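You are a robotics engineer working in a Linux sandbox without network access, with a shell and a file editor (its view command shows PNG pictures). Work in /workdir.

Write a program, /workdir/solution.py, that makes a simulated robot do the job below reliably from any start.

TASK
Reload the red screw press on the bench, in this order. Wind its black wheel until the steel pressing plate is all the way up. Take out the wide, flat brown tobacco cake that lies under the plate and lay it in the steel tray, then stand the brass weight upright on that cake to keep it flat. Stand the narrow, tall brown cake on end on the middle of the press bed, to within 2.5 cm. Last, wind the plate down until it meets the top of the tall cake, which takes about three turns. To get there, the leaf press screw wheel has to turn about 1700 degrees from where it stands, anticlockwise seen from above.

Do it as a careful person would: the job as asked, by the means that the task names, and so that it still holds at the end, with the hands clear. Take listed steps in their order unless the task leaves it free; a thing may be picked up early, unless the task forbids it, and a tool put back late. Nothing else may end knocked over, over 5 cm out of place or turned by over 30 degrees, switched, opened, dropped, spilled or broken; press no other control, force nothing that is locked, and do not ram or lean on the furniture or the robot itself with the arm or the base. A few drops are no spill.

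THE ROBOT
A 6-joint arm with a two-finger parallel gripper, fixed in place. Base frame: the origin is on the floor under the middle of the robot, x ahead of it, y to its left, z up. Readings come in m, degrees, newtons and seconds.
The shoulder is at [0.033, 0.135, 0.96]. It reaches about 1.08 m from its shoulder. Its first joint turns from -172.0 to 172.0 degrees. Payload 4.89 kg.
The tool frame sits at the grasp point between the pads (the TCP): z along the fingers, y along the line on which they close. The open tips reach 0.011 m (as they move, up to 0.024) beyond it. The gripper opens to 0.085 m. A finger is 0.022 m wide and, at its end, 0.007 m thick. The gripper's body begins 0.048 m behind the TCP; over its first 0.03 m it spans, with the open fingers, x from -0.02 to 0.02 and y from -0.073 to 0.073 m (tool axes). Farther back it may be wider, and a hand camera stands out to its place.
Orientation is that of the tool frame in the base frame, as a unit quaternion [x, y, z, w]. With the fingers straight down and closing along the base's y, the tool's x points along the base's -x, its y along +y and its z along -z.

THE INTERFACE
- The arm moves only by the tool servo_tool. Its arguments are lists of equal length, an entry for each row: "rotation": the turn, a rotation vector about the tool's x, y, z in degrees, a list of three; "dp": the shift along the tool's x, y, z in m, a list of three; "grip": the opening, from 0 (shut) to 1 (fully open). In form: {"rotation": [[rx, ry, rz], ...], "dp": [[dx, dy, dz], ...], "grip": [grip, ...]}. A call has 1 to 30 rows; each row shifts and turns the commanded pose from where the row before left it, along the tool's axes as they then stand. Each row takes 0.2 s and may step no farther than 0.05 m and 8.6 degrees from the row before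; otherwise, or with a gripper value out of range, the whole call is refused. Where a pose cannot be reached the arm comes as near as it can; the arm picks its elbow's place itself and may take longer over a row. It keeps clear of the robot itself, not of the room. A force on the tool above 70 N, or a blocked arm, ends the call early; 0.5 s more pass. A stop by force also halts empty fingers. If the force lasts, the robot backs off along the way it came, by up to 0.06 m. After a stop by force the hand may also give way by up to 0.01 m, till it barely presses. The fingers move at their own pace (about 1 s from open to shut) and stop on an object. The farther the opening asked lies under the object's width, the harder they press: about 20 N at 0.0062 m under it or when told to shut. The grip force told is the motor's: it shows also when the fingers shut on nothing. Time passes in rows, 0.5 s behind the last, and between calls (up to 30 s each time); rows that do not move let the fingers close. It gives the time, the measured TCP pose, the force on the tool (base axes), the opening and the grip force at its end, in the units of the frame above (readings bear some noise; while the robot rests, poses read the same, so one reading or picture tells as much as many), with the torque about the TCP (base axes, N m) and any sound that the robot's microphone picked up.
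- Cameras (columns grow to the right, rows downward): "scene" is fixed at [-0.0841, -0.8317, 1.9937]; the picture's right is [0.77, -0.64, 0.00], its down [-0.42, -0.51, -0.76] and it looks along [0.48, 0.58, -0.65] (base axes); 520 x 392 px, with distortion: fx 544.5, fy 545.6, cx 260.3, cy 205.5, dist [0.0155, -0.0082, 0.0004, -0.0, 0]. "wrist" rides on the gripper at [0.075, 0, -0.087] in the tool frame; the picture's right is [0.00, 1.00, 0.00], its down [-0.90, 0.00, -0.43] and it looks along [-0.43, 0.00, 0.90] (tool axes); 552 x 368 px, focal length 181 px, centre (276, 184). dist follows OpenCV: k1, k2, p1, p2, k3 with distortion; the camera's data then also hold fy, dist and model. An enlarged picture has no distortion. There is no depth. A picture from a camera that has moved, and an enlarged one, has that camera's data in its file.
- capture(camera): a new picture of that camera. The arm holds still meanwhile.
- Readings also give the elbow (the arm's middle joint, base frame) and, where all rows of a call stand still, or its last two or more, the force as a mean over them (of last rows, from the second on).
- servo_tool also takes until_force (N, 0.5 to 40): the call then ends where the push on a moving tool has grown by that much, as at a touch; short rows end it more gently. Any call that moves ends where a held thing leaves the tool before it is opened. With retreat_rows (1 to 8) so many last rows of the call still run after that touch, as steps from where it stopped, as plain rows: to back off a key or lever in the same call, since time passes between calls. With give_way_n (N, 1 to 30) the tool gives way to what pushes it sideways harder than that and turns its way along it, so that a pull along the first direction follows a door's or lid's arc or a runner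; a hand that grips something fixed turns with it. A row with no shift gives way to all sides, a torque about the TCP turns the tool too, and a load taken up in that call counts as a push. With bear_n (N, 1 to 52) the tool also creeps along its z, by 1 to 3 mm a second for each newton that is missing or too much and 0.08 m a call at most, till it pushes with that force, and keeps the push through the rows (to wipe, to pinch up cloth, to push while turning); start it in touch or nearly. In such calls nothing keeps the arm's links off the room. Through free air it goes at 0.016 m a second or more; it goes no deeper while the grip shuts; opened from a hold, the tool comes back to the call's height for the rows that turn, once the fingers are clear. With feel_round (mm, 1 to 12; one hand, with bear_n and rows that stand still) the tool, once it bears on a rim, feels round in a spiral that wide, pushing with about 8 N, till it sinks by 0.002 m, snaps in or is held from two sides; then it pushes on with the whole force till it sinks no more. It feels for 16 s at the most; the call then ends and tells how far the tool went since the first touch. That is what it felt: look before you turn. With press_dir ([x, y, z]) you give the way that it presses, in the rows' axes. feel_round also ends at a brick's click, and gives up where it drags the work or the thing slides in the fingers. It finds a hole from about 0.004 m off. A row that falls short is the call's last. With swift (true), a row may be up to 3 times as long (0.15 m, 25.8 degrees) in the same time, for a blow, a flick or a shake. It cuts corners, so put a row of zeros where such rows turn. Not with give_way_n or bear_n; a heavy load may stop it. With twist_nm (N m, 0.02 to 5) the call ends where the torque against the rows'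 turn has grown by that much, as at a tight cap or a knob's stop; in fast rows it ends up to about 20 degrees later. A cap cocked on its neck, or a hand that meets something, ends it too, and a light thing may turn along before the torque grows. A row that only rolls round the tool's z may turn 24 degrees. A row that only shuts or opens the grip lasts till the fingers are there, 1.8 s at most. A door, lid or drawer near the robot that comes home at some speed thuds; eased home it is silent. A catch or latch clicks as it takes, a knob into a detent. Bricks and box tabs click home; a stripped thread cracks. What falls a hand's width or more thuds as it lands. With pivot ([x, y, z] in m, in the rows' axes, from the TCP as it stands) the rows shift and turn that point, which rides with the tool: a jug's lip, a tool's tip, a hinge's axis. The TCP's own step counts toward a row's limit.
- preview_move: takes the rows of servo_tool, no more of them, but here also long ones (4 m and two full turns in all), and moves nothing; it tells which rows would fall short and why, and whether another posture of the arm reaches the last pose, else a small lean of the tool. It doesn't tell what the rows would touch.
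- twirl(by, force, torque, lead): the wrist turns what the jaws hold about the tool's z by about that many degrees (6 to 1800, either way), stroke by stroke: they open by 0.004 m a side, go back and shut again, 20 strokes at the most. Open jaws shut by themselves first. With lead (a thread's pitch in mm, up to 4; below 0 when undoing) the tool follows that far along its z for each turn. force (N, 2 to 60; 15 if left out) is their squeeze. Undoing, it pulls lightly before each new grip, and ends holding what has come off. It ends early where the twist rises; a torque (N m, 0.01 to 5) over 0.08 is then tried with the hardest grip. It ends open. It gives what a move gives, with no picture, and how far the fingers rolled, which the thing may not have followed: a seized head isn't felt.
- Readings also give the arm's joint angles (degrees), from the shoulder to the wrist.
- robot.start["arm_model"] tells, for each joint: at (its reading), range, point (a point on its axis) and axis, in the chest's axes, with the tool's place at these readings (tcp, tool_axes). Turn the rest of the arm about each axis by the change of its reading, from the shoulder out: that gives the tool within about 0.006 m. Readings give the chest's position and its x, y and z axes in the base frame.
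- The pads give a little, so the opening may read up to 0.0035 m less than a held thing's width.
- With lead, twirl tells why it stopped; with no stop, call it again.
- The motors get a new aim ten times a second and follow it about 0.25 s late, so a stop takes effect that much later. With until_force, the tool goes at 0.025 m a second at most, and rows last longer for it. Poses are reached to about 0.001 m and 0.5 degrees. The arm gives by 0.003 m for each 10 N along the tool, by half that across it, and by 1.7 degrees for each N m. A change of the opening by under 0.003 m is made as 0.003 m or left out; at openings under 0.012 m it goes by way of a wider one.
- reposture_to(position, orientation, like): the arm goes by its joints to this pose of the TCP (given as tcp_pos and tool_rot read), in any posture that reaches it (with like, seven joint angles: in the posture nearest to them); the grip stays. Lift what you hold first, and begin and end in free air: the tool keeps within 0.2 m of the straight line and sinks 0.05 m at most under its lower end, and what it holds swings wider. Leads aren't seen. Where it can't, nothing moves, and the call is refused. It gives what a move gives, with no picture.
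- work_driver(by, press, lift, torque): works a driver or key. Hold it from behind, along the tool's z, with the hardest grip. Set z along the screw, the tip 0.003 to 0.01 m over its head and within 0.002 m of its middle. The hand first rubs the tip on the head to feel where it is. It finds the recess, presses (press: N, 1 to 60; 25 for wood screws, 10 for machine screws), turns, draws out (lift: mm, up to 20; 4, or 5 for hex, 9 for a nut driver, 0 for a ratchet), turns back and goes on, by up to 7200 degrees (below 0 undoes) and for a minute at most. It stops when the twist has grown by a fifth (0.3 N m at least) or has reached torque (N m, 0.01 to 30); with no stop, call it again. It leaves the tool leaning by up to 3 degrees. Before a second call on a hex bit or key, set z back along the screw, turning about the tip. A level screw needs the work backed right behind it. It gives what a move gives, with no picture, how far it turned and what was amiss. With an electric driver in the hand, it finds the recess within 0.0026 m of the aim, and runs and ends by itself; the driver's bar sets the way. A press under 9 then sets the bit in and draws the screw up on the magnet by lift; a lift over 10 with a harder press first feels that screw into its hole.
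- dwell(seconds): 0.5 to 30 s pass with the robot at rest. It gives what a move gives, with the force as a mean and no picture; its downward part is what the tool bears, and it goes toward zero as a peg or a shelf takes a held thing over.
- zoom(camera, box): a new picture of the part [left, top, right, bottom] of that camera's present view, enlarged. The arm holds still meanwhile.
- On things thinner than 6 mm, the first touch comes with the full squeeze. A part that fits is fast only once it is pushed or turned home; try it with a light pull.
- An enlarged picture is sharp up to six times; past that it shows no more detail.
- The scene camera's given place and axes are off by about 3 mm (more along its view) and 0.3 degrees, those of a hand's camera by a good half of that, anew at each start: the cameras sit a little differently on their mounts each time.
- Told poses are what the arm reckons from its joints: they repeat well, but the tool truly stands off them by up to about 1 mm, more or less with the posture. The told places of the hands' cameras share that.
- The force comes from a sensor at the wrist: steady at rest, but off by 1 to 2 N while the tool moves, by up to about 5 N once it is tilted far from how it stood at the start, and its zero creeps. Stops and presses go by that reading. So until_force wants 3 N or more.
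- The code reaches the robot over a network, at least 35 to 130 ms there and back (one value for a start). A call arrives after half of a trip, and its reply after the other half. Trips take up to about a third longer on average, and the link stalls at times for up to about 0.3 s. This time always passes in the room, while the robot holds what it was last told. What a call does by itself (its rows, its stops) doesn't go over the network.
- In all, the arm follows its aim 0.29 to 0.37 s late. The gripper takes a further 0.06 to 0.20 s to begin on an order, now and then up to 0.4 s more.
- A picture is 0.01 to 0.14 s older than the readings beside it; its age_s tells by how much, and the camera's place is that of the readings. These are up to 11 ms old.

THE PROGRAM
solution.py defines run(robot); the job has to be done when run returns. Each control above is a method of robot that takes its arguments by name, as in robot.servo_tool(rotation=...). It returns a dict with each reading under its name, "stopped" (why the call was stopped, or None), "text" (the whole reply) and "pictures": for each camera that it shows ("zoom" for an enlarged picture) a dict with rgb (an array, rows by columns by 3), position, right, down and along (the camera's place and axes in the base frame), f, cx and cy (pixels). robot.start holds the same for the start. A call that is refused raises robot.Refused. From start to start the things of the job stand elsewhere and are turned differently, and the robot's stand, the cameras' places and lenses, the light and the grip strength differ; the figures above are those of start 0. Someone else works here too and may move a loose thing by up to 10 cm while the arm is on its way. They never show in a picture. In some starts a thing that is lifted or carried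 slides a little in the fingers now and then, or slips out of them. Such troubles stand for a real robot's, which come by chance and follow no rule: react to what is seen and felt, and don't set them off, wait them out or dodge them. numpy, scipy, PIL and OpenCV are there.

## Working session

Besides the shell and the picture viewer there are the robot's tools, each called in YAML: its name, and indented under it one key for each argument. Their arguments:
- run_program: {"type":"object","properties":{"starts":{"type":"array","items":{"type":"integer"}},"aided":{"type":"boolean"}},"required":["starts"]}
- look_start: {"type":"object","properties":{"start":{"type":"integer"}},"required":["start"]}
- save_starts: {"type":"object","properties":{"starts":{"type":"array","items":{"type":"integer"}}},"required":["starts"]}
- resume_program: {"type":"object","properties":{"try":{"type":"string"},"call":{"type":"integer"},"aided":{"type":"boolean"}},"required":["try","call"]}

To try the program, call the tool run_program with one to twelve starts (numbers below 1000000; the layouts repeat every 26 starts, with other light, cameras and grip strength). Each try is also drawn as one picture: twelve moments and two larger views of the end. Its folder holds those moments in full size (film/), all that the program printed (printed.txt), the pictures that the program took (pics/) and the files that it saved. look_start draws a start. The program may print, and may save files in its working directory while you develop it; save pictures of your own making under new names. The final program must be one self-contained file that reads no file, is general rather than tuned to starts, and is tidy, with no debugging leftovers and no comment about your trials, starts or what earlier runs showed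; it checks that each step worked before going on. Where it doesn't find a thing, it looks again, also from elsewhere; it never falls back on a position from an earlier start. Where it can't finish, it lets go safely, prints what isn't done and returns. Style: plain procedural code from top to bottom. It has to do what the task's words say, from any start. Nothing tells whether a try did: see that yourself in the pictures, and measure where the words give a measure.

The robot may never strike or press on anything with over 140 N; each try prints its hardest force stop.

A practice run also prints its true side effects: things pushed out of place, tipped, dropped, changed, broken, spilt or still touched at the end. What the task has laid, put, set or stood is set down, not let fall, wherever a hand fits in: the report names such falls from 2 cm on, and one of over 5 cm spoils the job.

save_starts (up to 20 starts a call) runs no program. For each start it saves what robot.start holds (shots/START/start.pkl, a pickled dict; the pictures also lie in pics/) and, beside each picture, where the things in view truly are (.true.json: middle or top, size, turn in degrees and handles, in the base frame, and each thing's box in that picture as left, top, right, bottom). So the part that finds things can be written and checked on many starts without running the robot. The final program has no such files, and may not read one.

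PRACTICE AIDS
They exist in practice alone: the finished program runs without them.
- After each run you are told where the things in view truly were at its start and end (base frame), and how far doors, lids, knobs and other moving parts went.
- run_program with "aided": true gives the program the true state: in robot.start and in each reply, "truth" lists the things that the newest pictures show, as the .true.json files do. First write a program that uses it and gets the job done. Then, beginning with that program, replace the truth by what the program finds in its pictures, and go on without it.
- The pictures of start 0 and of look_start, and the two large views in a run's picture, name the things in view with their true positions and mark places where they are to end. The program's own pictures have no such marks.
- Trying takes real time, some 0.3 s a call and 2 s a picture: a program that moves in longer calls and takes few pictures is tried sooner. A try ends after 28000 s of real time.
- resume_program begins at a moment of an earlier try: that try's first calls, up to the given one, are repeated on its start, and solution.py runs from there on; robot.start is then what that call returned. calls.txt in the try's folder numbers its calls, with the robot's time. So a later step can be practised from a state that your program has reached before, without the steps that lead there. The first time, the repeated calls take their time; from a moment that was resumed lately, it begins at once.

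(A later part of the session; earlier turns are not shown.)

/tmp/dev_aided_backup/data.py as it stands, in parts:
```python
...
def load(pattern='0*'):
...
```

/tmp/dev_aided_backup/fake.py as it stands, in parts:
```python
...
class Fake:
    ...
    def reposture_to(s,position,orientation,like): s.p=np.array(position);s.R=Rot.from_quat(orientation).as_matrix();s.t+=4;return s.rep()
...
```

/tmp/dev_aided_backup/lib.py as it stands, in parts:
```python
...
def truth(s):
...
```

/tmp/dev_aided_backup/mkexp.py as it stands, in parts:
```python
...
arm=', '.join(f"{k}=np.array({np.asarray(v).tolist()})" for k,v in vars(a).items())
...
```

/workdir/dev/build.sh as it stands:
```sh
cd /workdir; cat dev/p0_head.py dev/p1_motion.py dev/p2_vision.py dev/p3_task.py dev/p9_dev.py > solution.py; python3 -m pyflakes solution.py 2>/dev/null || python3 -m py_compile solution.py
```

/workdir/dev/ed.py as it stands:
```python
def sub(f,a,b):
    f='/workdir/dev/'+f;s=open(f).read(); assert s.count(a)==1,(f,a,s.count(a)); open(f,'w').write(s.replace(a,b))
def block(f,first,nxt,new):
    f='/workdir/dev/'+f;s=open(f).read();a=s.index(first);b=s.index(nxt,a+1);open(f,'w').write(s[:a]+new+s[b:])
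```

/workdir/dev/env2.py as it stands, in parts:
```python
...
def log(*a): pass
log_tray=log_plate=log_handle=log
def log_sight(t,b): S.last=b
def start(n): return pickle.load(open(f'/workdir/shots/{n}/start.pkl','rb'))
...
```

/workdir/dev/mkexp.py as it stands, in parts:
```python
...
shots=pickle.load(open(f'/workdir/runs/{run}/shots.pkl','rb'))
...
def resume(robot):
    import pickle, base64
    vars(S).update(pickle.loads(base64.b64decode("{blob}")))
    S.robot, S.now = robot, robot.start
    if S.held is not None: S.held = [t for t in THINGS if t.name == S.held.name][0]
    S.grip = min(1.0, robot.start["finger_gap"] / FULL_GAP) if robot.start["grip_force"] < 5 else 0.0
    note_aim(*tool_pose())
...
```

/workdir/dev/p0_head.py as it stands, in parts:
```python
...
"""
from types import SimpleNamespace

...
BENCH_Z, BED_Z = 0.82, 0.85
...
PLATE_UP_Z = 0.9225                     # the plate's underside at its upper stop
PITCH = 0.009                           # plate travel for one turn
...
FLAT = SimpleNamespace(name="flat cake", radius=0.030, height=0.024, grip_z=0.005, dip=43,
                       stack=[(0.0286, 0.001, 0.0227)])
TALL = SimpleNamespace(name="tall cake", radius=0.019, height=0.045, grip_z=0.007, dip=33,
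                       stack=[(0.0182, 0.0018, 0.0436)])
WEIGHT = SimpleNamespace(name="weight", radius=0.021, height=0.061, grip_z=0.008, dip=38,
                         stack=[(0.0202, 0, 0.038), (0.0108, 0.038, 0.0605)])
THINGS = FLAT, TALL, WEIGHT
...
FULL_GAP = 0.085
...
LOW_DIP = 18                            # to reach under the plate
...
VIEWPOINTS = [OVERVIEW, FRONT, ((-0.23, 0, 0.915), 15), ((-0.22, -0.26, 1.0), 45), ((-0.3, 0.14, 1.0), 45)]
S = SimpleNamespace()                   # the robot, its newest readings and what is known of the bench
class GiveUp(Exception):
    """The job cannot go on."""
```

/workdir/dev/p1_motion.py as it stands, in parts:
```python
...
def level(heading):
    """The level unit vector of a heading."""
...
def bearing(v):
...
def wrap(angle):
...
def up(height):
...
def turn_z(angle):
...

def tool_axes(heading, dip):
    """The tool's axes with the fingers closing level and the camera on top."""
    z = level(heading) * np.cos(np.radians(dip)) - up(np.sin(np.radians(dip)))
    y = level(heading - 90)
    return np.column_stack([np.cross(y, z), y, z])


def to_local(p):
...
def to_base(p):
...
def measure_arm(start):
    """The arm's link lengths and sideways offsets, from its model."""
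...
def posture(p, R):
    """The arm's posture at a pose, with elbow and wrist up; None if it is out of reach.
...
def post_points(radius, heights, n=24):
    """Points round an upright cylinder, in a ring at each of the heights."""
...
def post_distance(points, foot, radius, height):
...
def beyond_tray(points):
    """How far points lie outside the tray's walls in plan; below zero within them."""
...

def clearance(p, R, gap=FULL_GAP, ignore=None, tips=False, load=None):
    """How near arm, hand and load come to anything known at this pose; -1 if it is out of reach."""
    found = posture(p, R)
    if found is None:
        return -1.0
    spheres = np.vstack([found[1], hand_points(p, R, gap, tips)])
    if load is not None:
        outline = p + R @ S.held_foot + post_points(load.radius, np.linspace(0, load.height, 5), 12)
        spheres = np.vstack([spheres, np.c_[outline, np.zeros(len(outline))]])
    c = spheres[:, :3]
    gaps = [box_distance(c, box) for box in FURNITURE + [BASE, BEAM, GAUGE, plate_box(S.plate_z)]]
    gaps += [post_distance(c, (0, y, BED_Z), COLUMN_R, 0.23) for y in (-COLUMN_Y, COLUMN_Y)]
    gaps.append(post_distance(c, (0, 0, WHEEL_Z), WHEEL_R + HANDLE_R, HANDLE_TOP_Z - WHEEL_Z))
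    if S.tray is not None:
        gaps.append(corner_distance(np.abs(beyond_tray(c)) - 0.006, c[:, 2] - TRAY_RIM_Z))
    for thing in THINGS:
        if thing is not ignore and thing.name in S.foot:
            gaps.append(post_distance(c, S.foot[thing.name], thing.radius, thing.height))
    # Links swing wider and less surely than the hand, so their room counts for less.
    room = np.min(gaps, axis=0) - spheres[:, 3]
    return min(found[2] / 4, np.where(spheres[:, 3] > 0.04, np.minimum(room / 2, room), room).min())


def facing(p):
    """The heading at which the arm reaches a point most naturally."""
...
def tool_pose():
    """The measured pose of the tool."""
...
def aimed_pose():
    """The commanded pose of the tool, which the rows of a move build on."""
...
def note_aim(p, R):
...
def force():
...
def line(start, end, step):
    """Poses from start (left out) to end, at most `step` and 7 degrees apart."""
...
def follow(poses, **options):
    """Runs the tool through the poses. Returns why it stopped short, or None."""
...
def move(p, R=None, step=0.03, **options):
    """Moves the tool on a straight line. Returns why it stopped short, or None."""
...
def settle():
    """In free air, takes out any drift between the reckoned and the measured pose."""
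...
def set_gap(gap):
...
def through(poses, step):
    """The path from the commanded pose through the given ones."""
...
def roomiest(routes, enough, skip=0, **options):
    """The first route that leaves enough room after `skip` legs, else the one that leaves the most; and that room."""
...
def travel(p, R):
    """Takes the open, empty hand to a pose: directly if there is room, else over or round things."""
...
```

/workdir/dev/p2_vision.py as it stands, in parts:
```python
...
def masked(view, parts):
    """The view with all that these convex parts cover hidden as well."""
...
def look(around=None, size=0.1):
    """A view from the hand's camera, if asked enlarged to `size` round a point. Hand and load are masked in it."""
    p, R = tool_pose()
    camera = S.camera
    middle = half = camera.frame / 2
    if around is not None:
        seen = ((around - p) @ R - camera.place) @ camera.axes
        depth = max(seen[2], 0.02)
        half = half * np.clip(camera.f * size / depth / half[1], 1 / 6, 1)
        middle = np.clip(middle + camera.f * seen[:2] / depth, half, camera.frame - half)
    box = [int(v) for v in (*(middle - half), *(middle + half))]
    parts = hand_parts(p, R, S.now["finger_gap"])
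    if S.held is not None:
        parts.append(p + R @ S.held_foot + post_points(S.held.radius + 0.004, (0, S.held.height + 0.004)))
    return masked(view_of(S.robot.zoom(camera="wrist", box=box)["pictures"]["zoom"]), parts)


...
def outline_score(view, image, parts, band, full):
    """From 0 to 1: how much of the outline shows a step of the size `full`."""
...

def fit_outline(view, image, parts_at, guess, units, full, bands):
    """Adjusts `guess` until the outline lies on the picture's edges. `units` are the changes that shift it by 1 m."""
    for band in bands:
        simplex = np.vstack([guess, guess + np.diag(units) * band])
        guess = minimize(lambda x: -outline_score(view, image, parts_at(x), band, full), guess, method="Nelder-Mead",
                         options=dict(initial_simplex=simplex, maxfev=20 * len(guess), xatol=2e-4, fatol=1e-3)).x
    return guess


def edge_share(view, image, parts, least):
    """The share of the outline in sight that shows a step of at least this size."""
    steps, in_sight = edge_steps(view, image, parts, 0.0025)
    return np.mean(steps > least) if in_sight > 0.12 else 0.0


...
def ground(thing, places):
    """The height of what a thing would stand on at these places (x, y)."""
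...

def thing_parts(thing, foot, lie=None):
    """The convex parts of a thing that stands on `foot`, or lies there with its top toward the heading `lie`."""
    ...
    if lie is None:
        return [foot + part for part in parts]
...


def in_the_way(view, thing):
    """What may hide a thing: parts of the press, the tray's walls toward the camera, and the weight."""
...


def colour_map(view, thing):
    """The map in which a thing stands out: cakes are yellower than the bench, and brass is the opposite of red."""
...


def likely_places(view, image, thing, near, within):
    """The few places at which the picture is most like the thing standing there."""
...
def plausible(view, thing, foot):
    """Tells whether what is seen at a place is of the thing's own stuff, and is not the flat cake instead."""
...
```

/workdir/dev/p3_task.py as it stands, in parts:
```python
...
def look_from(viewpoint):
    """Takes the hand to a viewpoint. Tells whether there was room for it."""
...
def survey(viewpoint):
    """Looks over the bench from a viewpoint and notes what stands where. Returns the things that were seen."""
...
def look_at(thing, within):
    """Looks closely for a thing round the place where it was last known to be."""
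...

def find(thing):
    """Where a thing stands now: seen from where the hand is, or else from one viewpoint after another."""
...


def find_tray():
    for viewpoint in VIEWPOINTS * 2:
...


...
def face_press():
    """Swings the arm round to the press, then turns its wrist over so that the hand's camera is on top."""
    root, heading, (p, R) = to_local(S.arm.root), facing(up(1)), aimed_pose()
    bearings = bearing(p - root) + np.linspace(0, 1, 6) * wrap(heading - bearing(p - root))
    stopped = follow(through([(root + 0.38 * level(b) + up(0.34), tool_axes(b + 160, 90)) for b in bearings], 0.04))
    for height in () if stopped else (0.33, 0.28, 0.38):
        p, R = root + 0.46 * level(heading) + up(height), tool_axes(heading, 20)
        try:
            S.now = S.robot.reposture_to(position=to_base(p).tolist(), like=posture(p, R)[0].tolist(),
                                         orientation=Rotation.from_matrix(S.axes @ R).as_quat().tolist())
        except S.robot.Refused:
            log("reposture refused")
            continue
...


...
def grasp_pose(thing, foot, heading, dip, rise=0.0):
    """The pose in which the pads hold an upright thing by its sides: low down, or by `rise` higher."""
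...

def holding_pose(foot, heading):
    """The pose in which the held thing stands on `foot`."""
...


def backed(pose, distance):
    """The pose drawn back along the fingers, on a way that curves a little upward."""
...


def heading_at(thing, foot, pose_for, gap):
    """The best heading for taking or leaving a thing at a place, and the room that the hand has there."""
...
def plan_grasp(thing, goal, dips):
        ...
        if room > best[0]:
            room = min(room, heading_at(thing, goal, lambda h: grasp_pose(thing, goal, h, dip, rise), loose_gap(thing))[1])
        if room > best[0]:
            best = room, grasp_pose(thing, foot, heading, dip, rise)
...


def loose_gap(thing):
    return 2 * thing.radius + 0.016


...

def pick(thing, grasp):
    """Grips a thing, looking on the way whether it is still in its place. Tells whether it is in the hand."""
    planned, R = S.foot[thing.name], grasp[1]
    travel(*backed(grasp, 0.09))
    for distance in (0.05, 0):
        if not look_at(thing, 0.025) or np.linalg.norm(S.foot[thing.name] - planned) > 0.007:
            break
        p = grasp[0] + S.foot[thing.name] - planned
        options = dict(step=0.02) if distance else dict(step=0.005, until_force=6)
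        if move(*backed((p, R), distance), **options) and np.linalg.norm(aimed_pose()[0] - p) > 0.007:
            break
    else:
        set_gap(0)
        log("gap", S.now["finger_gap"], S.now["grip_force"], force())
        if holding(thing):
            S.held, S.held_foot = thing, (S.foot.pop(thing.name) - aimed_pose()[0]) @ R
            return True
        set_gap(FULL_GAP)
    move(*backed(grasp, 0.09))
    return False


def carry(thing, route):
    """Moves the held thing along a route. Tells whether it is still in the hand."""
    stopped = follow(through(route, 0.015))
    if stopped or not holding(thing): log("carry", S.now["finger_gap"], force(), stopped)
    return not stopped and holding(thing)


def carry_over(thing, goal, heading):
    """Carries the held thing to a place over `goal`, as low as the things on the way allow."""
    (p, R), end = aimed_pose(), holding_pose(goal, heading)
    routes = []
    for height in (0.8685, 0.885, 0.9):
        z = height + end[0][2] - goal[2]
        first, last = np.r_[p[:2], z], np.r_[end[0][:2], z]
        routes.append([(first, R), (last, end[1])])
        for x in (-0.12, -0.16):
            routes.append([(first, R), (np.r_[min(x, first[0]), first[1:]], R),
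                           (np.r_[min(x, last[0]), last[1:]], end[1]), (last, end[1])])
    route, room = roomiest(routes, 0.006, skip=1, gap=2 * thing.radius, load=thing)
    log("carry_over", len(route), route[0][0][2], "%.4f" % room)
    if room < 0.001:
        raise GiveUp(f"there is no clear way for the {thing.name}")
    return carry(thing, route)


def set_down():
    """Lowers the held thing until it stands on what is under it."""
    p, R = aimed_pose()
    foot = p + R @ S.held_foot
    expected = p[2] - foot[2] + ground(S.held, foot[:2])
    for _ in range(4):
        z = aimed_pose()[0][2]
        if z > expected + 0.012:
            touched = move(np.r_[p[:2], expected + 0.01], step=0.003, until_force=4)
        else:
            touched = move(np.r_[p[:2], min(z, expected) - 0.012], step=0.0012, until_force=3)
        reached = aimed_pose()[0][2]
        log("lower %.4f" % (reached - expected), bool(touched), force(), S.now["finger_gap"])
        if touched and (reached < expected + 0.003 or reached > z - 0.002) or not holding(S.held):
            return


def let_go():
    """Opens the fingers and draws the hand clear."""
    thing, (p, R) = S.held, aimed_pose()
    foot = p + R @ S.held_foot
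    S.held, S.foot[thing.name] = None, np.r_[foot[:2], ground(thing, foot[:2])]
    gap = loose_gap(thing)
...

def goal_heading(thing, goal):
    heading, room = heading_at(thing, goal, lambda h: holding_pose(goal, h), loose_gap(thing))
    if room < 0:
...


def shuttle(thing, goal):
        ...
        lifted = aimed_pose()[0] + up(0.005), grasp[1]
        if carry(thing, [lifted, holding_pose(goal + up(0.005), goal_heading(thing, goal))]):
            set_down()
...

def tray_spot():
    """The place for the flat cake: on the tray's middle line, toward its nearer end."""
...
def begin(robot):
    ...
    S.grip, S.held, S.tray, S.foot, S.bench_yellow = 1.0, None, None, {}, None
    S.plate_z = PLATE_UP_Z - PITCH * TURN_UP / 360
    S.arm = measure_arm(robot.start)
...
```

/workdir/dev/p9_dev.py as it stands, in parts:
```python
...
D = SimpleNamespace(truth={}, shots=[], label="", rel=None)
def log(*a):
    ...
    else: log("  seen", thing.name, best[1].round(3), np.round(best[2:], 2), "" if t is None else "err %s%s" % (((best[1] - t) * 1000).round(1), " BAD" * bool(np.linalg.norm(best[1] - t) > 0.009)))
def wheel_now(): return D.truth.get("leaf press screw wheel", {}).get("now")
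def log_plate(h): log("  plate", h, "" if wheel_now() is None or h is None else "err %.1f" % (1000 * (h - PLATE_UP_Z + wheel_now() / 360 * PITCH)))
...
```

```bash
cd /workdir; cat > dev/x7.py <<'E'
def run(robot):
    begin(robot)
    S.origin, S.axes = np.array([0.28, -0.78, 0]), turn_z(-90)
    note_aim(*tool_pose())
    log(S.now["joint angles"], tool_pose()[0])
    root, heading = to_local(S.arm.root), facing(up(1))
    def attempt(dh, r, z, dip, like=True, more=0):
        p, R = root + r * level(heading + dh) + up(z), tool_axes(heading + dh + more, dip)
        q = posture(p, R)
        if q is None: log("no posture", dh, r, z, dip); return False
        kw = dict(like=q[0].tolist()) if like else {}
        try:
            S.now = S.robot.reposture_to(position=to_base(p).tolist(), orientation=Rotation.from_matrix(S.axes @ R).as_quat().tolist(), **kw)
        except S.robot.Refused as e:
            log("refused", dh, r, z, dip, like, q[0].round(0), e); return False
        log("OK", dh, r, z, dip, like, q[0].round(0), S.now["text"]); return True
    for a in [(0, .46, .33, 20), (0, .5, .33, 20), (0, .55, .33, 20), (0, .5, .33, 40), (0, .5, .33, 5), (10, .46, .33, 20), (20, .46, .33, 20), (30, .46, .33, 20), (-10, .46, .33, 20), (0, .46, .33, 20, False)]:
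        if attempt(*a): break
E
cat dev/p0_head.py dev/p1_motion.py dev/p2_vision.py dev/p3_task.py dev/x7.py dev/p9_dev.py | python3 -c "
import sys;s=sys.stdin.read();open('/workdir/solution.py','w').write(s)"; python3 - <<'E'
import pickle
s=pickle.load(open('/workdir/runs/022_start34/shots.pkl','rb'));print(len(s),[x['call'] for x in s])
E
grep -n "resume\b" dev/mkexp.py | head -3
```

```text
2 [0, 0]
11:def resume(robot):
```

```bash
cd /workdir; python3 - <<'E'
s=open('dev/x7.py').read()
s=s.replace('''    note_aim(*tool_pose())
    log(S.now["joint angles"], tool_pose()[0])
    root, heading = to_local(S.arm.root), facing(up(1))
''','''    root, heading, (p, R) = to_local(S.arm.root), facing(up(1)), aimed_pose()
    bearings = bearing(p - root) + np.linspace(0, 1, 6) * wrap(heading - bearing(p - root))
    follow(through([(root + 0.38 * level(b) + up(0.34), tool_axes(b + 160, 90)) for b in bearings], 0.04))
    log(S.now["joint angles"], tool_pose()[0])
''')
open('dev/x7.py','w').write(s)
E
cat dev/p0_head.py dev/p1_motion.py dev/p2_vision.py dev/p3_task.py dev/x7.py dev/p9_dev.py > solution.py
```

```text
(no output)
```

run_program:
  starts: [34]
  aided: true

```text
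start 34: the program ran to its end; ended at 8 s after 4 calls; force stops 0; side effects: none; picture: runs/024_start34/film.png
truly, at the start (base frame, m): leaf press screw wheel middle [0.282, -0.789, 1.119], turned to 1700.0 degrees (shut 0.0, open 2240.0); parts tray top [0.01, -0.75, 0.824], turned 90.0 degrees; test weight middle [0.15, -0.55, 0.851], turned 0.0 degrees; pressed tobacco cake middle [0.3, -0.56, 0.842], turned 0.0 degrees; leaf press bed top [0.28, -0.78, 0.85], turned 180.0 degrees
truly, at the end (base frame, m): leaf press screw wheel middle [0.282, -0.789, 1.119], turned to 1700.0 degrees (shut 0.0, open 2240.0); parts tray top [0.01, -0.75, 0.824], turned 90.0 degrees; test weight middle [0.15, -0.55, 0.851], turned 0.0 degrees; pressed tobacco cake middle [0.3, -0.56, 0.842], turned 0.0 degrees
truly, parts that move: leaf press screw wheel turns from 0 (shut) to 2240 (open) degrees: 1700 at the start, 1700 to 1700 on the way, 1700 at the end
```

```bash
cd /workdir; cat $(ls -d runs/*_start34 | tail -1)/log.txt
```

```text
[3.7] [-79.6, -13.6, 0.0, 78.2, 64.8, 90.0, -0.8] [-0.455  -0.0247  1.2998]
[3.7] refused 0 0.46 0.33 20 True [-109.  -20.    0.   95.  -40.  -57.  -14.] it found no way there; nothing moved
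[3.7] refused 0 0.5 0.33 20 True [-104.  -14.    0.   91.  -36.  -62.  -11.] it found no way there; nothing moved
[7.8] OK 0 0.55 0.33 20 True [-99.  -7.   0.  85. -34. -67.  -9.] time_s: 7.8
tcp_pos: [0.2094, -0.529, 1.2903]
tool_rot: [0.652, -0.494, 0.46, 0.346]
contact_force: [-1.0, 0.3, -1.2]
ft_torque: [-0.21, -0.09, 0.16]
finger_gap: 0.0851
grip_force: 0.0
joint angles: [-98.9, -7.2, 0.0, 84.9, -34.0, -66.7, -8.8]
elbow: [0.075, 0.051, 1.382]
chest position: [-0.0, 0.0, 0.96]
chest axes: [[1.0, 0.0, 0.0], [0.0, 1.0, 0.0], [0.0, 0.0, 1.0]]
```

```bash
cd /workdir; python3 - <<'E'
exec(open('/workdir/dev/env2.py').read())
sh=load('022_start48')
for s in sh: print(s['i'],s['call'],s['label'],s['cam'],end=' | ')
print()
print(sh[-1]['truth']['flat cake'])
sh2=load('017_start52');print(sh2[-1]['truth']['tall cake']);print(sh2[-1]['truth']['weight'])
E
tail -60 runs/022_start48/log.txt | cut -c1-200; grep -h "STOP\|carry " runs/0{17,22}*/log.txt | cut -c1-250
```

```text
0 0 0.0 scene | 1 0 0.0 wrist | 2 4 0.0 zoom | 3 5 0.0 zoom | 4 7 0.0 zoom | 5 10 0.0 zoom | 6 12 0.0 zoom | 7 34 0.0 zoom | 8 36 0.0 zoom | 9 38 0.0 zoom | 10 40 0.0 zoom | 11 50 0.0 zoom | 12 52 0.0 zoom | 13 54 0.0 zoom | 14 61 0.0 zoom | 15 63 0.0 zoom | 16 65 0.0 zoom | 17 67 0.0 zoom | 18 69 0.0 zoom | 19 71 0.0 zoom | 20 73 0.0 zoom | 21 75 0.0 zoom | 22 77 0.0 zoom | 23 79 0.0 zoom | 24 81 0.0 zoom | 25 83 0.0 zoom | 26 85 0.0 zoom | 27 87 0.0 zoom | 28 90 0.0 zoom | 29 92 0.0 zoom | 30 94 0.0 zoom | 31 96 0.0 zoom | 32 98 0.0 zoom | 33 101 0.0 zoom | 34 103 0.0 zoom | 35 105 0.0 zoom | 36 108 0.0 zoom | 37 110 0.0 zoom | 38 112 0.0 zoom | 39 114 0.0 zoom | 40 116 0.0 zoom | 41 118 0.0 zoom | 42 120 0.0 zoom | 43 122 0.0 zoom | 44 124 0.0 zoom | 45 127 0.0 zoom | 46 129 0.0 zoom | 47 131 0.0 zoom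 | 48 134 0.0 zoom | 49 136 0.0 zoom | 
{'name': 'pressed tobacco cake', 'centre': [0.524, -0.257, 0.849], 'size': [0.06, 0.06, 0.024], 'yaw': 39.0, 'tilt': 93, 'foot_top_z': [0.808, 0.89]}
{'name': 'pressed tobacco cake', 'centre': [0.785, -0.117, 0.869], 'size': [0.038, 0.038, 0.045], 'yaw': 91.0, 'tilt': 90, 'foot_top_z': [0.847, 0.89]}
{'name': 'test weight', 'centre': [0.732, -0.387, 0.879], 'size': [0.042, 0.042, 0.061], 'yaw': 87.0, 'tilt': 0, 'foot_top_z': [0.848, 0.909]}
[155.5] plan flat cake [-0.1107 -0.0934  0.82  ] heading -5 dip 43 rise 0.000 room 0.0041
[155.5] plan flat cake [-0.1107 -0.0934  0.82  ] heading -5 dip 51 rise 0.000 room 0.0069
[159.3]   miss flat cake [-0.128 -0.09   0.808]
[160.5]   miss flat cake [-0.128 -0.09   0.808]
[162.5]   tray [-0.031 -0.269 -0.021] 1.00 1.00 True
[162.5]   seen flat cake [-0.112 -0.093  0.82 ] [ 1.    1.   -0.12  0.3 ] err [16.5 -3.6 12. ] BAD
[162.5]   seen tall cake [-0.22   0.019  0.82 ] [ 1.    1.   -0.07  0.23] err [ 1.2 -2.   0. ]
[162.5]   seen weight [-0.229 -0.131  0.82 ] [ 1.    1.   -0.48  0.48] err [ 1.7 -1.8  0. ]
[162.5] plan flat cake [-0.1115 -0.0935  0.82  ] heading -5 dip 43 rise 0.000 room 0.0041
[162.5] plan flat cake [-0.1115 -0.0935  0.82  ] heading -5 dip 51 rise 0.000 room 0.0070
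[165.6]   miss flat cake [-0.128 -0.09   0.808]
[166.8]   miss flat cake [-0.128 -0.09   0.808]
[169.7]   tray [-0.03  -0.269 -0.008] 1.00 1.00 True
[169.7]   seen flat cake [-0.111 -0.093  0.82 ] [ 1.    1.   -0.11  0.29] err [16.6 -3.2 12. ] BAD
[169.7]   seen tall cake [-0.22   0.019  0.82 ] [ 1.    1.   -0.09  0.24] err [ 1.1 -2.   0. ]
[169.7]   seen weight [-0.229 -0.131  0.82 ] [ 1.    1.   -0.48  0.48] err [ 1.7 -1.8  0. ]
[169.7] plan flat cake [-0.1115 -0.0931  0.82  ] heading -5 dip 43 rise 0.000 room 0.0044
[169.7] plan flat cake [-0.1115 -0.0931  0.82  ] heading -5 dip 51 rise 0.000 room 0.0073
[173.2]   miss flat cake [-0.128 -0.09   0.808]
[174.3]   miss flat cake [-0.128 -0.09   0.808]
[177.2]   tray [-0.029 -0.269 -0.153] 1.00 1.00 True
[177.2]   seen flat cake [-0.111 -0.093  0.82 ] [ 1.    1.   -0.13  0.29] err [17.  -3.3 12. ] BAD
[177.2]   seen tall cake [-0.22   0.019  0.82 ] [ 1.    1.   -0.08  0.23] err [ 1.4 -2.2  0. ]
[177.2]   seen weight [-0.228 -0.131  0.82 ] [ 1.    1.   -0.47  0.48] err [ 2. -2.  0.]
[177.2] plan flat cake [-0.111  -0.0932  0.82  ] heading -5 dip 43 rise 0.000 room 0.0046
[177.2] plan flat cake [-0.111  -0.0932  0.82  ] heading -5 dip 51 rise 0.000 room 0.0072
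[180.4]   miss flat cake [-0.128 -0.09   0.808]
[181.7]   miss flat cake [-0.128 -0.09   0.808]
[183.7]   tray [-0.03  -0.269 -0.105] 1.00 1.00 True
[183.7]   seen flat cake [-0.112 -0.093  0.82 ] [ 1.    1.   -0.12  0.3 ] err [16.5 -3.1 12. ] BAD
[183.7]   seen tall cake [-0.22   0.018  0.82 ] [ 1.    1.   -0.08  0.24] err [ 0.9 -2.3  0. ]
[183.7]   seen weight [-0.229 -0.131  0.82 ] [ 1.    1.   -0.48  0.49] err [ 1.6 -2.   0. ]
[183.7] plan flat cake [-0.1115 -0.093   0.82  ] heading -5 dip 43 rise 0.000 room 0.0047
[183.7] plan flat cake [-0.1115 -0.093   0.82  ] heading -5 dip 51 rise 0.000 room 0.0076
[187.2]   miss flat cake [-0.128 -0.09   0.808]
[188.4]   miss flat cake [-0.128 -0.09   0.808]
[190.5]   tray [-0.03  -0.269 -0.169] 1.00 1.00 True
[190.5]   seen flat cake [-0.111 -0.093  0.82 ] [ 1.    1.   -0.12  0.3 ] err [16.7 -3.4 12. ] BAD
[190.5]   seen tall cake [-0.22   0.018  0.82 ] [ 1.    1.   -0.08  0.23] err [ 1.1 -2.3  0. ]
[190.5]   seen weight [-0.229 -0.131  0.82 ] [ 1.    1.   -0.48  0.48] err [ 1.5 -2.1  0. ]
[190.5] plan flat cake [-0.1113 -0.0933  0.82  ] heading -5 dip 43 rise 0.000 room 0.0045
[190.5] plan flat cake [-0.1113 -0.0933  0.82  ] heading -5 dip 51 rise 0.000 room 0.0075
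[194.1]   miss flat cake [-0.128 -0.09   0.808]
[195.3]   miss flat cake [-0.128 -0.09   0.808]
[198.3]   tray [-0.03  -0.269 -0.069] 1.00 1.00 True
[198.3]   seen flat cake [-0.111 -0.094  0.82 ] [ 1.    1.   -0.11  0.29] err [16.7 -3.6 12. ] BAD
[198.3]   seen tall cake [-0.22   0.019  0.82 ] [ 1.    1.   -0.08  0.24] err [ 1.4 -2.   0. ]
[198.3]   seen weight [-0.228 -0.131  0.82 ] [ 1.    1.   -0.47  0.48] err [ 2.  -1.9  0. ]
[198.3] plan flat cake [-0.1113 -0.0935  0.82  ] heading -5 dip 43 rise 0.000 room 0.0042
[198.3] plan flat cake [-0.1113 -0.0935  0.82  ] heading -5 dip 51 rise 0.000 room 0.0071
[201.2]   miss flat cake [-0.128 -0.09   0.808]
[202.4]   miss flat cake [-0.128 -0.09   0.808]
[205.3]   tray [-0.03  -0.269 -0.126] 1.00 1.00 True
[205.3]   seen flat cake [-0.111 -0.094  0.82 ] [ 1.    1.   -0.11  0.29] err [17.1 -3.9 12. ] BAD
[205.3]   seen tall cake [-0.22   0.019  0.82 ] [ 1.    1.   -0.08  0.24] err [ 1.4 -2.1  0. ]
[205.3]   seen weight [-0.228 -0.131  0.82 ] [ 1.    1.   -0.48  0.48] err [ 2. -2.  0.]
[205.3] plan flat cake [-0.1109 -0.0938  0.82  ] heading -5 dip 43 rise 0.000 room 0.0041
[205.3] plan flat cake [-0.1109 -0.0938  0.82  ] heading -5 dip 51 rise 0.000 room 0.0070
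[208.6]   miss flat cake [-0.128 -0.09   0.808]
Stopped: the flat cake could not be brought into the tray. Not done: lay the flat cake in the tray, stand the weight on it, stand the tall cake on the bed, wind the plate down, check the tray.
   call 82 servo_tool STOP stopped in row 7: the held thing left the tool; the commanded pose is now the measured one [-0.1, -0.7, -0.2]
[151.3] carry 0.0 [-0.1061 -0.6991 -0.2   ] stopped in row 7: the held thing left the tool; the commanded pose is now the measured one
   call 1 reposture_to STOP the arm was blocked (arm near the robot's body); the commanded pose is now the measured one [1.4, 0.8, 3.5]
   call 77 servo_tool STOP stopped in row 13: the held thing left the tool; the commanded pose is now the measured one [1.5, 0.4, -0.1]
[149.5] carry 0.0 [ 0.7883  1.3374 -0.1   ] stopped in row 13: the held thing left the tool; the commanded pose is now the measured one
   call 79 servo_tool STOP stopped in row 5: the held thing left the tool; the commanded pose is now the measured one [1.5, 0.1, 6.8]
[157.4] carry 0.0 [1.5002 0.0964 6.8   ] stopped in row 5: the held thing left the tool; the commanded pose is now the measured one
   call 92 servo_tool STOP stopped in row 6: the held thing left the tool; the commanded pose is now the measured one [-0.5, 1.9, 4.2]
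[176.1] carry 0.0 [-0.4954  1.9012  4.2   ] stopped in row 6: the held thing left the tool; the commanded pose is now the measured one
   call 100 servo_tool STOP stopped in row 6: the held thing left the tool; the commanded pose is now the measured one [3.3, 2.1, 5.4]
[173.7] carry 0.0 [ 3.8178 -0.8513  5.4   ] stopped in row 6: the held thing left the tool; the commanded pose is now the measured one
   call 57 servo_tool STOP stopped in row 10: the held thing left the tool; the commanded pose is now the measured one [-1.5, -0.4, -1.8]
[120.5] carry 0.0 [-0.7724 -1.3466 -1.8   ] stopped in row 10: the held thing left the tool; the commanded pose is now the measured one
   call 63 servo_tool STOP stopped in row 12: the held thing left the tool; the commanded pose is now the measured one [0.1, -1.5, -0.6]
[126.9] carry 0.0 [ 0.11   -1.4993 -0.6   ] stopped in row 12: the held thing left the tool; the commanded pose is now the measured one
   call 18 servo_tool STOP stopped in row 16: the held thing left the tool; the commanded pose is now the measured one [1.5, -1.3, -1.8]
   call 103 servo_tool STOP stopped in row 7: the held thing left the tool; the commanded pose is now the measured one [0.2, -0.9, -1.6]
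[236.4] carry 0.0 [ 0.7776 -0.4954 -1.6   ] stopped in row 7: the held thing left the tool; the commanded pose is now the measured one
   call 116 servo_tool STOP stopped in row 9: the held thing left the tool; the commanded pose is now the measured one [-0.8, -1.3, -2.6]
[257.6] carry 0.0 [ 0.3528 -1.4851 -2.6   ] stopped in row 9: the held thing left the tool; the commanded pose is now the measured one
```

```bash
cd /workdir; python3 - <<'E'
import sys;sys.path.insert(0,'dev')
from ed import *
sub('p3_task.py','''    for height in () if stopped else (0.33, 0.28, 0.38):
        p, R = root + 0.46 * level(heading) + up(height), tool_axes(heading, 20)
        try:
''','''    for reach, aside in () if stopped else product((0.46, 0.52, 0.58), (0, 15, -15)):
        p, R = root + reach * level(heading + aside) + up(0.33), tool_axes(heading + aside, 20)
        if clearance(p, R) < 0.01:
            continue
        try:
''')
sub('p3_task.py','log("reposture refused")','log("reposture refused", reach, aside)')
sub('p0_head.py','from types import','from itertools import product\nfrom types import')
E
sh dev/build.sh; python3 - <<'E'
exec(open('/workdir/dev/env2.py').read())
for n in (0,1,2,3,5,8,9,11,15,17):
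    o,yaw=lib.truth(n);s=start(n);S.origin=np.array([*o,0]);S.axes=turn_z(yaw);S.arm=measure_arm(s);S.plate_z=.88;S.tray=None;S.foot={}
    root=to_local(S.arm.root);h=facing(up(1))
    print(n,[round(clearance(root+r*level(h+a)+up(.33),tool_axes(h+a,20)),3) for r,a in product((0.46, 0.52, 0.58), (0, 15, -15))])
print(S.arm)
E
```

```text
0 [np.float64(0.018), np.float64(0.018), np.float64(0.018), np.float64(0.033), np.float64(0.033), np.float64(0.033), np.float64(0.048), np.float64(0.048), np.float64(0.048)]
1 [np.float64(0.018), np.float64(0.018), np.float64(0.018), np.float64(0.033), np.float64(0.033), np.float64(0.033), np.float64(0.048), np.float64(0.048), np.float64(0.048)]
2 [np.float64(0.018), np.float64(0.018), np.float64(0.018), np.float64(0.033), np.float64(0.033), np.float64(0.033), np.float64(0.048), np.float64(0.048), np.float64(0.048)]
3 [np.float64(0.018), np.float64(0.018), np.float64(0.018), np.float64(0.033), np.float64(0.033), np.float64(0.033), np.float64(0.048), np.float64(0.048), np.float64(0.048)]
5 [np.float64(0.018), np.float64(0.018), np.float64(0.018), np.float64(0.033), np.float64(0.033), np.float64(0.033), np.float64(0.048), np.float64(0.048), np.float64(0.048)]
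8 [np.float64(0.018), np.float64(0.018), np.float64(0.018), np.float64(0.033), np.float64(0.033), np.float64(0.033), np.float64(0.048), np.float64(0.048), np.float64(0.048)]
9 [np.float64(0.018), np.float64(0.018), np.float64(0.018), np.float64(0.033), np.float64(0.033), np.float64(0.033), np.float64(0.048), np.float64(0.048), np.float64(0.048)]
11 [np.float64(0.018), np.float64(0.018), np.float64(0.018), np.float64(0.033), np.float64(0.033), np.float64(0.033), np.float64(0.048), np.float64(0.048), np.float64(0.048)]
15 [np.float64(0.018), np.float64(0.018), np.float64(0.018), np.float64(0.033), np.float64(0.033), np.float64(0.033), np.float64(0.048), np.float64(0.048), np.float64(0.048)]
17 [np.float64(0.018), np.float64(0.018), np.float64(0.018), np.float64(0.033), np.float64(0.033), np.float64(0.033), np.float64(0.048), np.float64(0.048), np.float64(0.048)]
namespace(root=array([0.06  , 0.0001, 0.9598]), side=array([0.    , 0.138 , 0.138 , 0.007 , 0.007 , 0.134 , 0.1341]), limits=array([[-170.,  170.],
       [ -95.,  112.],
       [   0.,    0.],
       [   2.,  164.],
       [ -66.,  273.],
       [-170.,  170.],
       [-175.,  175.]]), upper=np.float64(0.4250269211747698), fore=np.float64(0.3920068111653164), wrist=np.float64(0.10000412), hand=np.float64(0.24202539000000006))
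```

```bash
cd /workdir; cp -r dev /tmp/dev_backup_022; python3 - <<'E'
import sys;sys.path.insert(0,'dev')
from ed import *
sub('p3_task.py','''        if clearance(p, R) < 0.01:
            continue
''','')
# ---- general load
sub('p1_motion.py','''def clearance(p, R, gap=FULL_GAP, ignore=None, tips=False, load=None):''','''def clearance(p, R, gap=FULL_GAP, ignore=None, tips=False, loaded=False):''')
sub('p1_motion.py','''    if load is not None:
        outline = p + R @ S.held_foot + post_points(load.radius, np.linspace(0, load.height, 5), 12)
        spheres = np.vstack([spheres, np.c_[outline, np.zeros(len(outline))]])
''','''    if loaded:
        spheres = np.vstack([spheres, np.c_[p + S.load @ R.T, np.zeros(len(S.load))]])
''')
sub('p1_motion.py','''def tool_axes(heading, dip):''','''def axes_along(axis):
    """Axes whose z is the given unit vector."""
    return tool_axes(bearing(axis), -np.degrees(np.arcsin(np.clip(axis[2], -1, 1))))


def roll(angle):
    """A turn about the tool's own z."""
    return turn_z(angle)


def tool_axes(heading, dip):''')
sub('p1_motion.py','''def roll(angle):
    """A turn about the tool's own z."""
    return turn_z(angle)


''','')
sub('p2_vision.py','''        parts.append(p + R @ S.held_foot + post_points(S.held.radius + 0.004, (0, S.held.height + 0.004)))
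''','''        parts.append(p + (1.18 * S.load - 0.18 * S.load.mean(axis=0)) @ R.T)
''')
block('p2_vision.py','def fit_outline','def edge_share','''def refine(score, guess, units, bands):
    """Adjusts `guess` to the best score, band after band. `units` are the changes that shift an outline by 1 m."""
    for band in bands:
        simplex = np.vstack([guess, guess + np.diag(units) * band])
        guess = minimize(lambda x: -score(x, band), guess, method="Nelder-Mead",
                         options=dict(initial_simplex=simplex, maxfev=20 * len(guess), xatol=2e-4, fatol=1e-3)).x
    return guess


def fit_outline(view, image, parts_at, guess, units, full, bands):
    """Adjusts `guess` until the outline lies on the picture's edges."""
    return refine(lambda x, band: outline_score(view, image, parts_at(x), band, full), guess, units, bands)


''')
block('p2_vision.py','def thing_parts','def in_the_way','''def thing_parts(thing, foot, axis=up(1)):
    """The convex parts of a thing, from the middle of its foot and the direction of its axis."""
    return [foot + post_points(radius, (low, high), 16) @ axes_along(axis).T for radius, low, high in thing.stack]


''')
s=open('dev/p2_vision.py').read()
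s='\n\n'+s.lstrip('\n').rstrip('\n')+'''


def sight_tipped(views, thing, near):
    """The middle and the axis of a thing that lies any way round near a place, from several views; or None."""
    def middle_and_axis(x):
        return x[:3], Rotation.from_rotvec([*x[3:], 0]).apply(up(1))

    def parts_at(x):
        middle, axis = middle_and_axis(x)
        return thing_parts(thing, middle - axis * thing.height / 2, axis)

    def score(x, band):
        return sum(outline_score(view, image, parts_at(x), band, 0.3) for view, image in zip(views, images))

    views = [masked(view, in_the_way(view, thing) + other_cake(thing)) for view in views]
    images, units = [colour_map(view, thing) for view in views], [1, 1, 1, 40, 40]
    leans = [(0, 0)] + [np.radians(tilt) * level(heading)[:2] for tilt in (45, 90) for heading in range(0, 360, 45)]
    fits = [refine(score, np.r_[near + up(0.02), lean], units, (0.012, 0.006)) for lean in leans]
    fits = [refine(score, x, units, (0.004, 0.002, 0.0015)) for x in sorted(fits, key=lambda x: score(x, 0.004))[-5:]]
    best = max(fits, key=lambda x: score(x, 0.002))
    shares = [edge_share(view, image, parts_at(best), 0.06) for view, image in zip(views, images)]
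    log_tipped(thing, *middle_and_axis(best), shares, [(round(score(x, 0.002), 2), round(np.degrees(np.linalg.norm(x[3:])))) for x in fits])
    return middle_and_axis(best) if len(views) > 1 and min(shares) > 0.7 else None
'''
open('dev/p2_vision.py','w').write(s)
sub('p2_vision.py','def colour_map','''def other_cake(thing):
    """The cake that a cake could be taken for."""
    return [S.foot[other.name] + post_points(other.radius + 0.003, (0, other.height + 0.003)) for other in (FLAT, TALL)
            if thing is not WEIGHT and thing is not other and other.name in S.foot]


def colour_map''')
E
tail -c 300 dev/p1_motion.py | cat -A | tail -5; grep -n "held_foot\|load=" dev/p*.py
```

```text
    if follow(through(route, 0.04)):$
        raise GiveUp("the arm was stopped on its way: " + S.now["stopped"])$
    settle()$
$
$
dev/p3_task.py:124:    return foot - R @ S.held_foot, R
dev/p3_task.py:177:            S.held, S.held_foot = thing, (S.foot.pop(thing.name) - aimed_pose()[0]) @ R
dev/p3_task.py:202:    route, room = roomiest(routes, 0.006, skip=1, gap=2 * thing.radius, load=thing)
dev/p3_task.py:212:    foot = p + R @ S.held_foot
dev/p3_task.py:229:    foot = p + R @ S.held_foot
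```

```bash
cd /workdir; python3 - <<'E'
import sys;sys.path.insert(0,'dev')
from ed import *
f='p3_task.py'
block(f,'def holding_pose','def backed','''def note_load(thing, foot, axis, p, R):
    """Notes the outline, in the tool's frame, of a thing that is gripped in the pose p, R."""
    outline = post_points(thing.radius, np.linspace(0, thing.height, 5), 12) @ axes_along(axis).T
    S.load = (foot + outline - p) @ R


def load_foot(p, R):
    """The point under the middle of the held thing, level with its lowest part."""
    outline = p + S.load @ R.T
    return np.r_[outline[:, :2].mean(axis=0), outline[:, 2].min()]


def holding_pose(foot, heading):
    """The pose in which the held thing stands on `foot`."""
    R = aimed_pose()[1]
    R = turn_z(heading - bearing(R[:, 2])) @ R
    return foot - load_foot(up(0), R), R


''')
block(f,'def loose_gap','def pick','''def loose_gap(width):
    return width + 0.016


def holding():
    return abs(S.now["finger_gap"] - (S.width - 0.001)) < 0.005


def grip(thing, foot, axis, width):
    """Shuts the fingers on a thing. Tells whether it is in the hand; if not, they open again."""
    set_gap(0)
    S.width = width
    log("gap", S.now["finger_gap"], S.now["grip_force"], force())
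    if not holding():
        set_gap(loose_gap(width))
        return False
    S.held = thing
    del S.foot[thing.name]
    note_load(thing, foot, axis, *aimed_pose())
    return True


''')
block(f,'def pick','def carry_over','''def pick(thing, grasp):
    """Grips a thing, looking on the way whether it is still in its place. Tells whether it is in the hand."""
    planned, R = S.foot[thing.name], grasp[1]
    travel(*backed(grasp, 0.09))
    for distance in (0.05, 0):
        if not look_at(thing, 0.025) or np.linalg.norm(S.foot[thing.name] - planned) > 0.007:
            break
        p = grasp[0] + S.foot[thing.name] - planned
        options = dict(step=0.02) if distance else dict(step=0.005, until_force=6)
        if move(*backed((p, R), distance), **options) and np.linalg.norm(aimed_pose()[0] - p) > 0.007:
            break
    else:
        if grip(thing, S.foot[thing.name], up(1), 2 * thing.radius):
            S.mishaps[thing.name] = 0
            return True
    S.mishaps[thing.name] += 1
    move(*backed(grasp, 0.09))
    return False


def carry(route):
    """Moves the held thing along a route. Tells whether it is still in the hand."""
    stopped = follow(through(route, 0.015))
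    if stopped or not holding(): log("carry", S.now["finger_gap"], force(), stopped)
    return not stopped and holding()


''')
block(f,'def carry_over','def goal_heading','''def carry_over(thing, goal, heading):
    """Carries the held thing to a place over `goal`: as low as it can, and straight across the edges of bed and tray."""
    (p, R), end = aimed_pose(), holding_pose(goal, heading)
    routes = []
    for height, x in product((0.8685, 0.885, 0.9), (-0.14, -0.125, -0.16, 1)):
        z = height + end[0][2] - goal[2]
        first, last = np.r_[p[:2], z], np.r_[end[0][:2], z]
        routes.append([(first, R), (np.r_[min(x, first[0]), first[1:]], R),
                       (np.r_[min(x, last[0]), last[1:]], end[1]), (last, end[1])])
    route, room = roomiest(routes, 0.006, skip=1, gap=S.width, loaded=True)
    log("carry_over", route[1][0], route[2][0], "%.4f" % room)
    if room < 0.001:
        raise GiveUp(f"there is no clear way for the {thing.name}")
    return carry(route)


def set_down():
    """Lowers the held thing until it stands on what is under it."""
    p, R = aimed_pose()
    foot = load_foot(p, R)
    expected = p[2] - foot[2] + ground(S.held, foot[:2])
    for _ in range(4):
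        z = aimed_pose()[0][2]
        if z > expected + 0.012:
            touched = move(np.r_[p[:2], expected + 0.01], step=0.003, until_force=4)
        else:
            touched = move(np.r_[p[:2], min(z, expected) - 0.012], step=0.0012, until_force=3)
        reached = aimed_pose()[0][2]
        log("lower %.4f" % (reached - expected), bool(touched), force(), S.now["finger_gap"])
        if touched and (reached < expected + 0.003 or reached > z - 0.002) or not holding():
            return


def let_go():
    """Opens the fingers and draws the hand clear. A thing that was not set down has to be looked at closely."""
    thing, (p, R), gap = S.held, aimed_pose(), loose_gap(S.width)
    foot = load_foot(p, R)
    S.held, S.foot[thing.name] = None, np.r_[foot[:2], ground(thing, foot[:2])]
    if foot[2] > S.foot[thing.name][2] + 0.012:
        S.mishaps[thing.name] += 2
    set_gap(gap)
    steeper = R @ Rotation.from_euler("y", -20, degrees=True).as_matrix()
    routes = [[backed((p, axes), 0.035), backed((p, axes), 0.09)] for axes in (R, steeper)]
    route, _ = roomiest(routes, min(0.01, clearance(p, R, gap, thing) - 0.001), gap=gap, ignore=thing)
    follow(through(route, 0.015))
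    set_gap(FULL_GAP)
    settle()


''')
sub(f,'lambda h: holding_pose(goal, h), loose_gap(thing))','lambda h: holding_pose(goal, h), loose_gap(S.width))')
sub(f,'''            room = min(room, heading_at(thing, goal, lambda h: grasp_pose(thing, goal, h, dip, rise), loose_gap(thing))[1])
''','''            gap = loose_gap(2 * thing.radius)
            room = min(room, heading_at(thing, goal, lambda h: grasp_pose(thing, goal, h, dip, rise), gap)[1])
''')
sub(f,'carry(thing, [lifted,','carry([lifted,')
sub(f,'def tray_spot():','''# ---------------------------------------------------------------- things that have tipped over

def close_views(spot):
    """Up to three enlarged views of a place, from different sides."""
    views = []
    for aside, dip in ((-30, 52), (0, 28), (30, 48), (25, 22), (-25, 22), (0, 12), (-20, 12), (20, 12)):
        R = tool_axes(facing(spot) + aside, dip)
        p = spot + up(0.03) - 0.11 * R[:, 2]
        if len(views) < 3 and clearance(p, R, tips=True) > 0.004:
            travel(p, R)
            views.append(look(spot + up(0.02), 0.07))
    return views


def inspect(thing):
    """The middle and the axis of a thing, whichever way round it lies; None if it is not to be seen."""
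    last = S.foot.pop(thing.name, up(BED_Z))
    for viewpoint in VIEWPOINTS:
        for spot in patches(look(), thing, last)[:2] if look_from(viewpoint) else ():
            S.foot[thing.name] = spot
            pose = sight_tipped(close_views(spot), thing, spot)
            if pose is not None:
                S.foot[thing.name] = np.r_[pose[0][:2], ground(thing, pose[0][:2])]
                return pose
    return None


def righting_grasps(thing, middle, axis):
    """Grasps by the sides of a tipped thing, each with the ways to hold the tool so that the thing is upright."""
    tops = (axis,) if thing is WEIGHT else (axis, -axis)
    for dip, top, heading in product((45, 53, 37), tops, range(0, 360, 15)):
        R = axes_along(top) @ tool_axes(heading, dip)
        over = turn_z(180 if R[2, 0] < 0 else 0)
        ends = [tool_axes(facing(middle) + aside, dip) @ over for aside in (0, -20, 20)]
        yield middle + top * (0.02 - thing.height / 2), R @ over, 2 * thing.radius, ends


def shifting_grasps(thing, middle, axis):
    """Grasps by the sides or ends of a tipped thing, each with ways to turn it so that its foot points from the arm."""
    natural = facing(middle)
    for dip, side in product((45, 60, 30, LOW_DIP), (0, 90, 180, 270)):
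        heading = bearing(axis) + side
        wanted = wrap(natural - bearing(-axis))
        if thing is not WEIGHT:
            wanted = wrap(2 * wanted) / 2
        ends = [tool_axes(natural + np.clip(wrap(heading - natural) + wanted, -most, most), dip) for most in (55, 40, 20)]
        yield middle, tool_axes(heading, dip), thing.height if side % 180 else 2 * thing.radius, ends


def free_spots(thing):
    """Places on the open bench that are well away from all other things, the nearest first."""
    spots = np.array([(x, y, BENCH_Z) for x in (-0.16, -0.2, -0.24) for y in np.arange(-0.3, 0.13, 0.04)])
    others = [other for other in THINGS if other is not thing and other.name in S.foot]
    room = [beyond_tray(spots)] + [post_distance(spots, S.foot[other.name], other.radius, 1) for other in others]
    return sorted(spots[np.min(room, axis=0) > 0.06], key=lambda spot: np.linalg.norm(spot - S.foot[thing.name]))


def route_to_bench(thing, grasp, width, ends):
    """A route from a grasp to a free place, on which the tool turns into one of `ends`; and its roll half way."""
    (p, R), gap = grasp, loose_gap(width)
    for spot, end in product(free_spots(thing), ends):
        last = spot - load_foot(up(0), end), end
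        if min(clearance(*backed(last, d), gap, thing) for d in (0, 0.04, 0.09)) < 0.005:
            continue
        for lift, roll in product((0.02, 0.045, 0.007), (90, -90) if end[2, 0] < 0 else (0,)):
            hover = np.r_[last[0][:2], max(p[2] + lift, BENCH_Z + 0.07)]
            route = [(p + up(lift), R), (np.r_[hover[:2], p[2] + lift], R), (hover, R), (hover, end @ turn_z(roll)),
                     (hover, end), (last[0] + up(0.011), end)]
            poses = (pose for a, b in zip(route, route[1:]) for pose in line(a, b, 0.012))
            if all(clearance(*pose, width, thing, loaded=True) > 0.003 for pose in poses):
                return route, roll
    return None, 0


def turn_up(thing, middle, axis):
    """Stands a tipped thing on the open bench or, if it cannot be gripped for that, lays it there so that it can."""
    foot = middle - axis * thing.height / 2
    for grasps in (righting_grasps, shifting_grasps):
        options = []
        for point, R, width, ends in grasps(thing, middle, axis):
            grasp = point - 0.012 * R[:, 2], R
            room = min(clearance(*backed(grasp, d), loose_gap(width), thing, d > 0) for d in (0, 0.02, 0.05, 0.09))
            if room > 0.002 and clearance(*backed(grasp, 0.09), tips=True) > 0.003:
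                options.append((min(room, 0.008) + 0.01 * R[:, 2] @ level(facing(middle)), grasp, width, ends))
        log("options", grasps.__name__, len(options))
        for _, grasp, width, ends in sorted(options, key=lambda option: -option[0])[:8]:
            note_load(thing, foot, axis, *grasp)
            route, roll = route_to_bench(thing, grasp, width, ends)
            if route is None:
                continue
            log("erect", grasps.__name__, "z", grasp[1][:, 2], "y", grasp[1][:, 1], width, "to", route[-1][0], route[-1][1][:, 2], roll)
            travel(*backed(grasp, 0.09))
            set_gap(loose_gap(width))
            move(*backed(grasp, 0.045))
            move(*grasp, step=0.005, until_force=6)
            if not grip(thing, foot, axis, width):
                move(*backed(grasp, 0.09))
                return
            if carry(route):
                set_down()
            let_go()
            move(aimed_pose()[0], route[3][1] if roll else None)
            return
    raise GiveUp(f"the {thing.name} lies tipped where the hand has no room")


def set_right(thing):
    """Looks closely whether a thing has tipped over, and if so stands it up again."""
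    for _ in range(8):
        pose = inspect(thing)
        if pose is None or abs(pose[1][2]) > np.cos(np.radians(15)):
            S.mishaps[thing.name] = 0
            return
        turn_up(thing, *pose)
    raise GiveUp(f"the {thing.name} could not be stood up again")


def find(thing):
    """Where a thing stands now: seen from where the hand is, or else from one viewpoint after another."""
    for _ in range(2):
        if S.mishaps[thing.name] >= 2:
            set_right(thing)
        close = thing.name in S.foot and np.linalg.norm(S.foot[thing.name] - aimed_pose()[0]) < 0.23
        if close and look_at(thing, 0.11) or any(thing in survey(viewpoint) for viewpoint in VIEWPOINTS):
            return S.foot[thing.name]
        S.mishaps[thing.name] += 2
    raise GiveUp(f"the {thing.name} is not to be seen")


# ---------------------------------------------------------------- the loose things' steps

def tray_spot():''')
block(f,'def find(thing):','def find_tray','')
sub(f,'''    S.plate_z = PLATE_UP_Z - PITCH''','''    S.mishaps = {thing.name: 0 for thing in THINGS}
    S.plate_z = PLATE_UP_Z - PITCH''')
sub('p2_vision.py','def sight_tipped','''def patches(view, thing, near):
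    """The places where something of the thing's size and colour is seen, the nearest first."""
    view = masked(view, in_the_way(view, thing) + other_cake(thing))
    places = likely_places(view, colour_map(view, thing), thing, near, 1.0)
    return sorted((foot for foot in places if plausible(view, thing, foot)), key=lambda foot: np.linalg.norm(foot - near))


def sight_tipped''')
sub('p9_dev.py','def wheel_now()','''def log_tipped(thing, middle, axis, shares, fits):
    t = D.truth.get(thing.name)
    log("  tipped", thing.name, middle.round(3), "tilt %.0f az %.0f" % (np.degrees(np.arccos(axis[2])), bearing(axis)), np.round(shares, 2), [(float(a), b) for a, b in fits], "" if t is None else "true tilt %d err %s" % (t["tilt"], ((middle - to_local(t["centre"])) * 1000).round(1)))
def wheel_now()''')
sub('env2.py','log_tray=log_plate=log_handle=log','log_tray=log_plate=log_handle=log_tipped=log')
sub('mkexp.py','''    S.robot, S.now = robot, robot.start
''','''    S.robot, S.now = robot, robot.start
    if not hasattr(S, "mishaps"): S.mishaps = {{thing.name: 0 for thing in THINGS}}
''')
E
sh dev/build.sh
cat > dev/x8.py <<'E'
def run(robot):
    resume(robot)
    S.mishaps[FLAT.name] = 2
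    try:
        log("found", find(FLAT))
    except GiveUp as e: log("GIVEUP", e)
E
sed -n 55,66p runs/022_start48/calls.txt; python3 dev/mkexp.py 022_start48 61 dev/x8.py
```

```text
55 115.3 s servo_tool
56 117.5 s servo_tool
57 120.5 s servo_tool
58 122.7 s servo_tool
59 125.0 s servo_tool
60 126.3 s servo_tool
61 126.5 s zoom
62 128.4 s servo_tool
63 128.5 s zoom
64 131.7 s servo_tool
65 131.8 s zoom
66 132.8 s servo_tool
state from call 61 t 0.0 held None {'tall cake': array([-0.22006106,  0.0186026 ,  0.82      ]), 'weight': array([-0.22887742, -0.13129959,  0.82      ]), 'flat cake': array([-0.10239566, -0.10141987,  0.82      ])}
```

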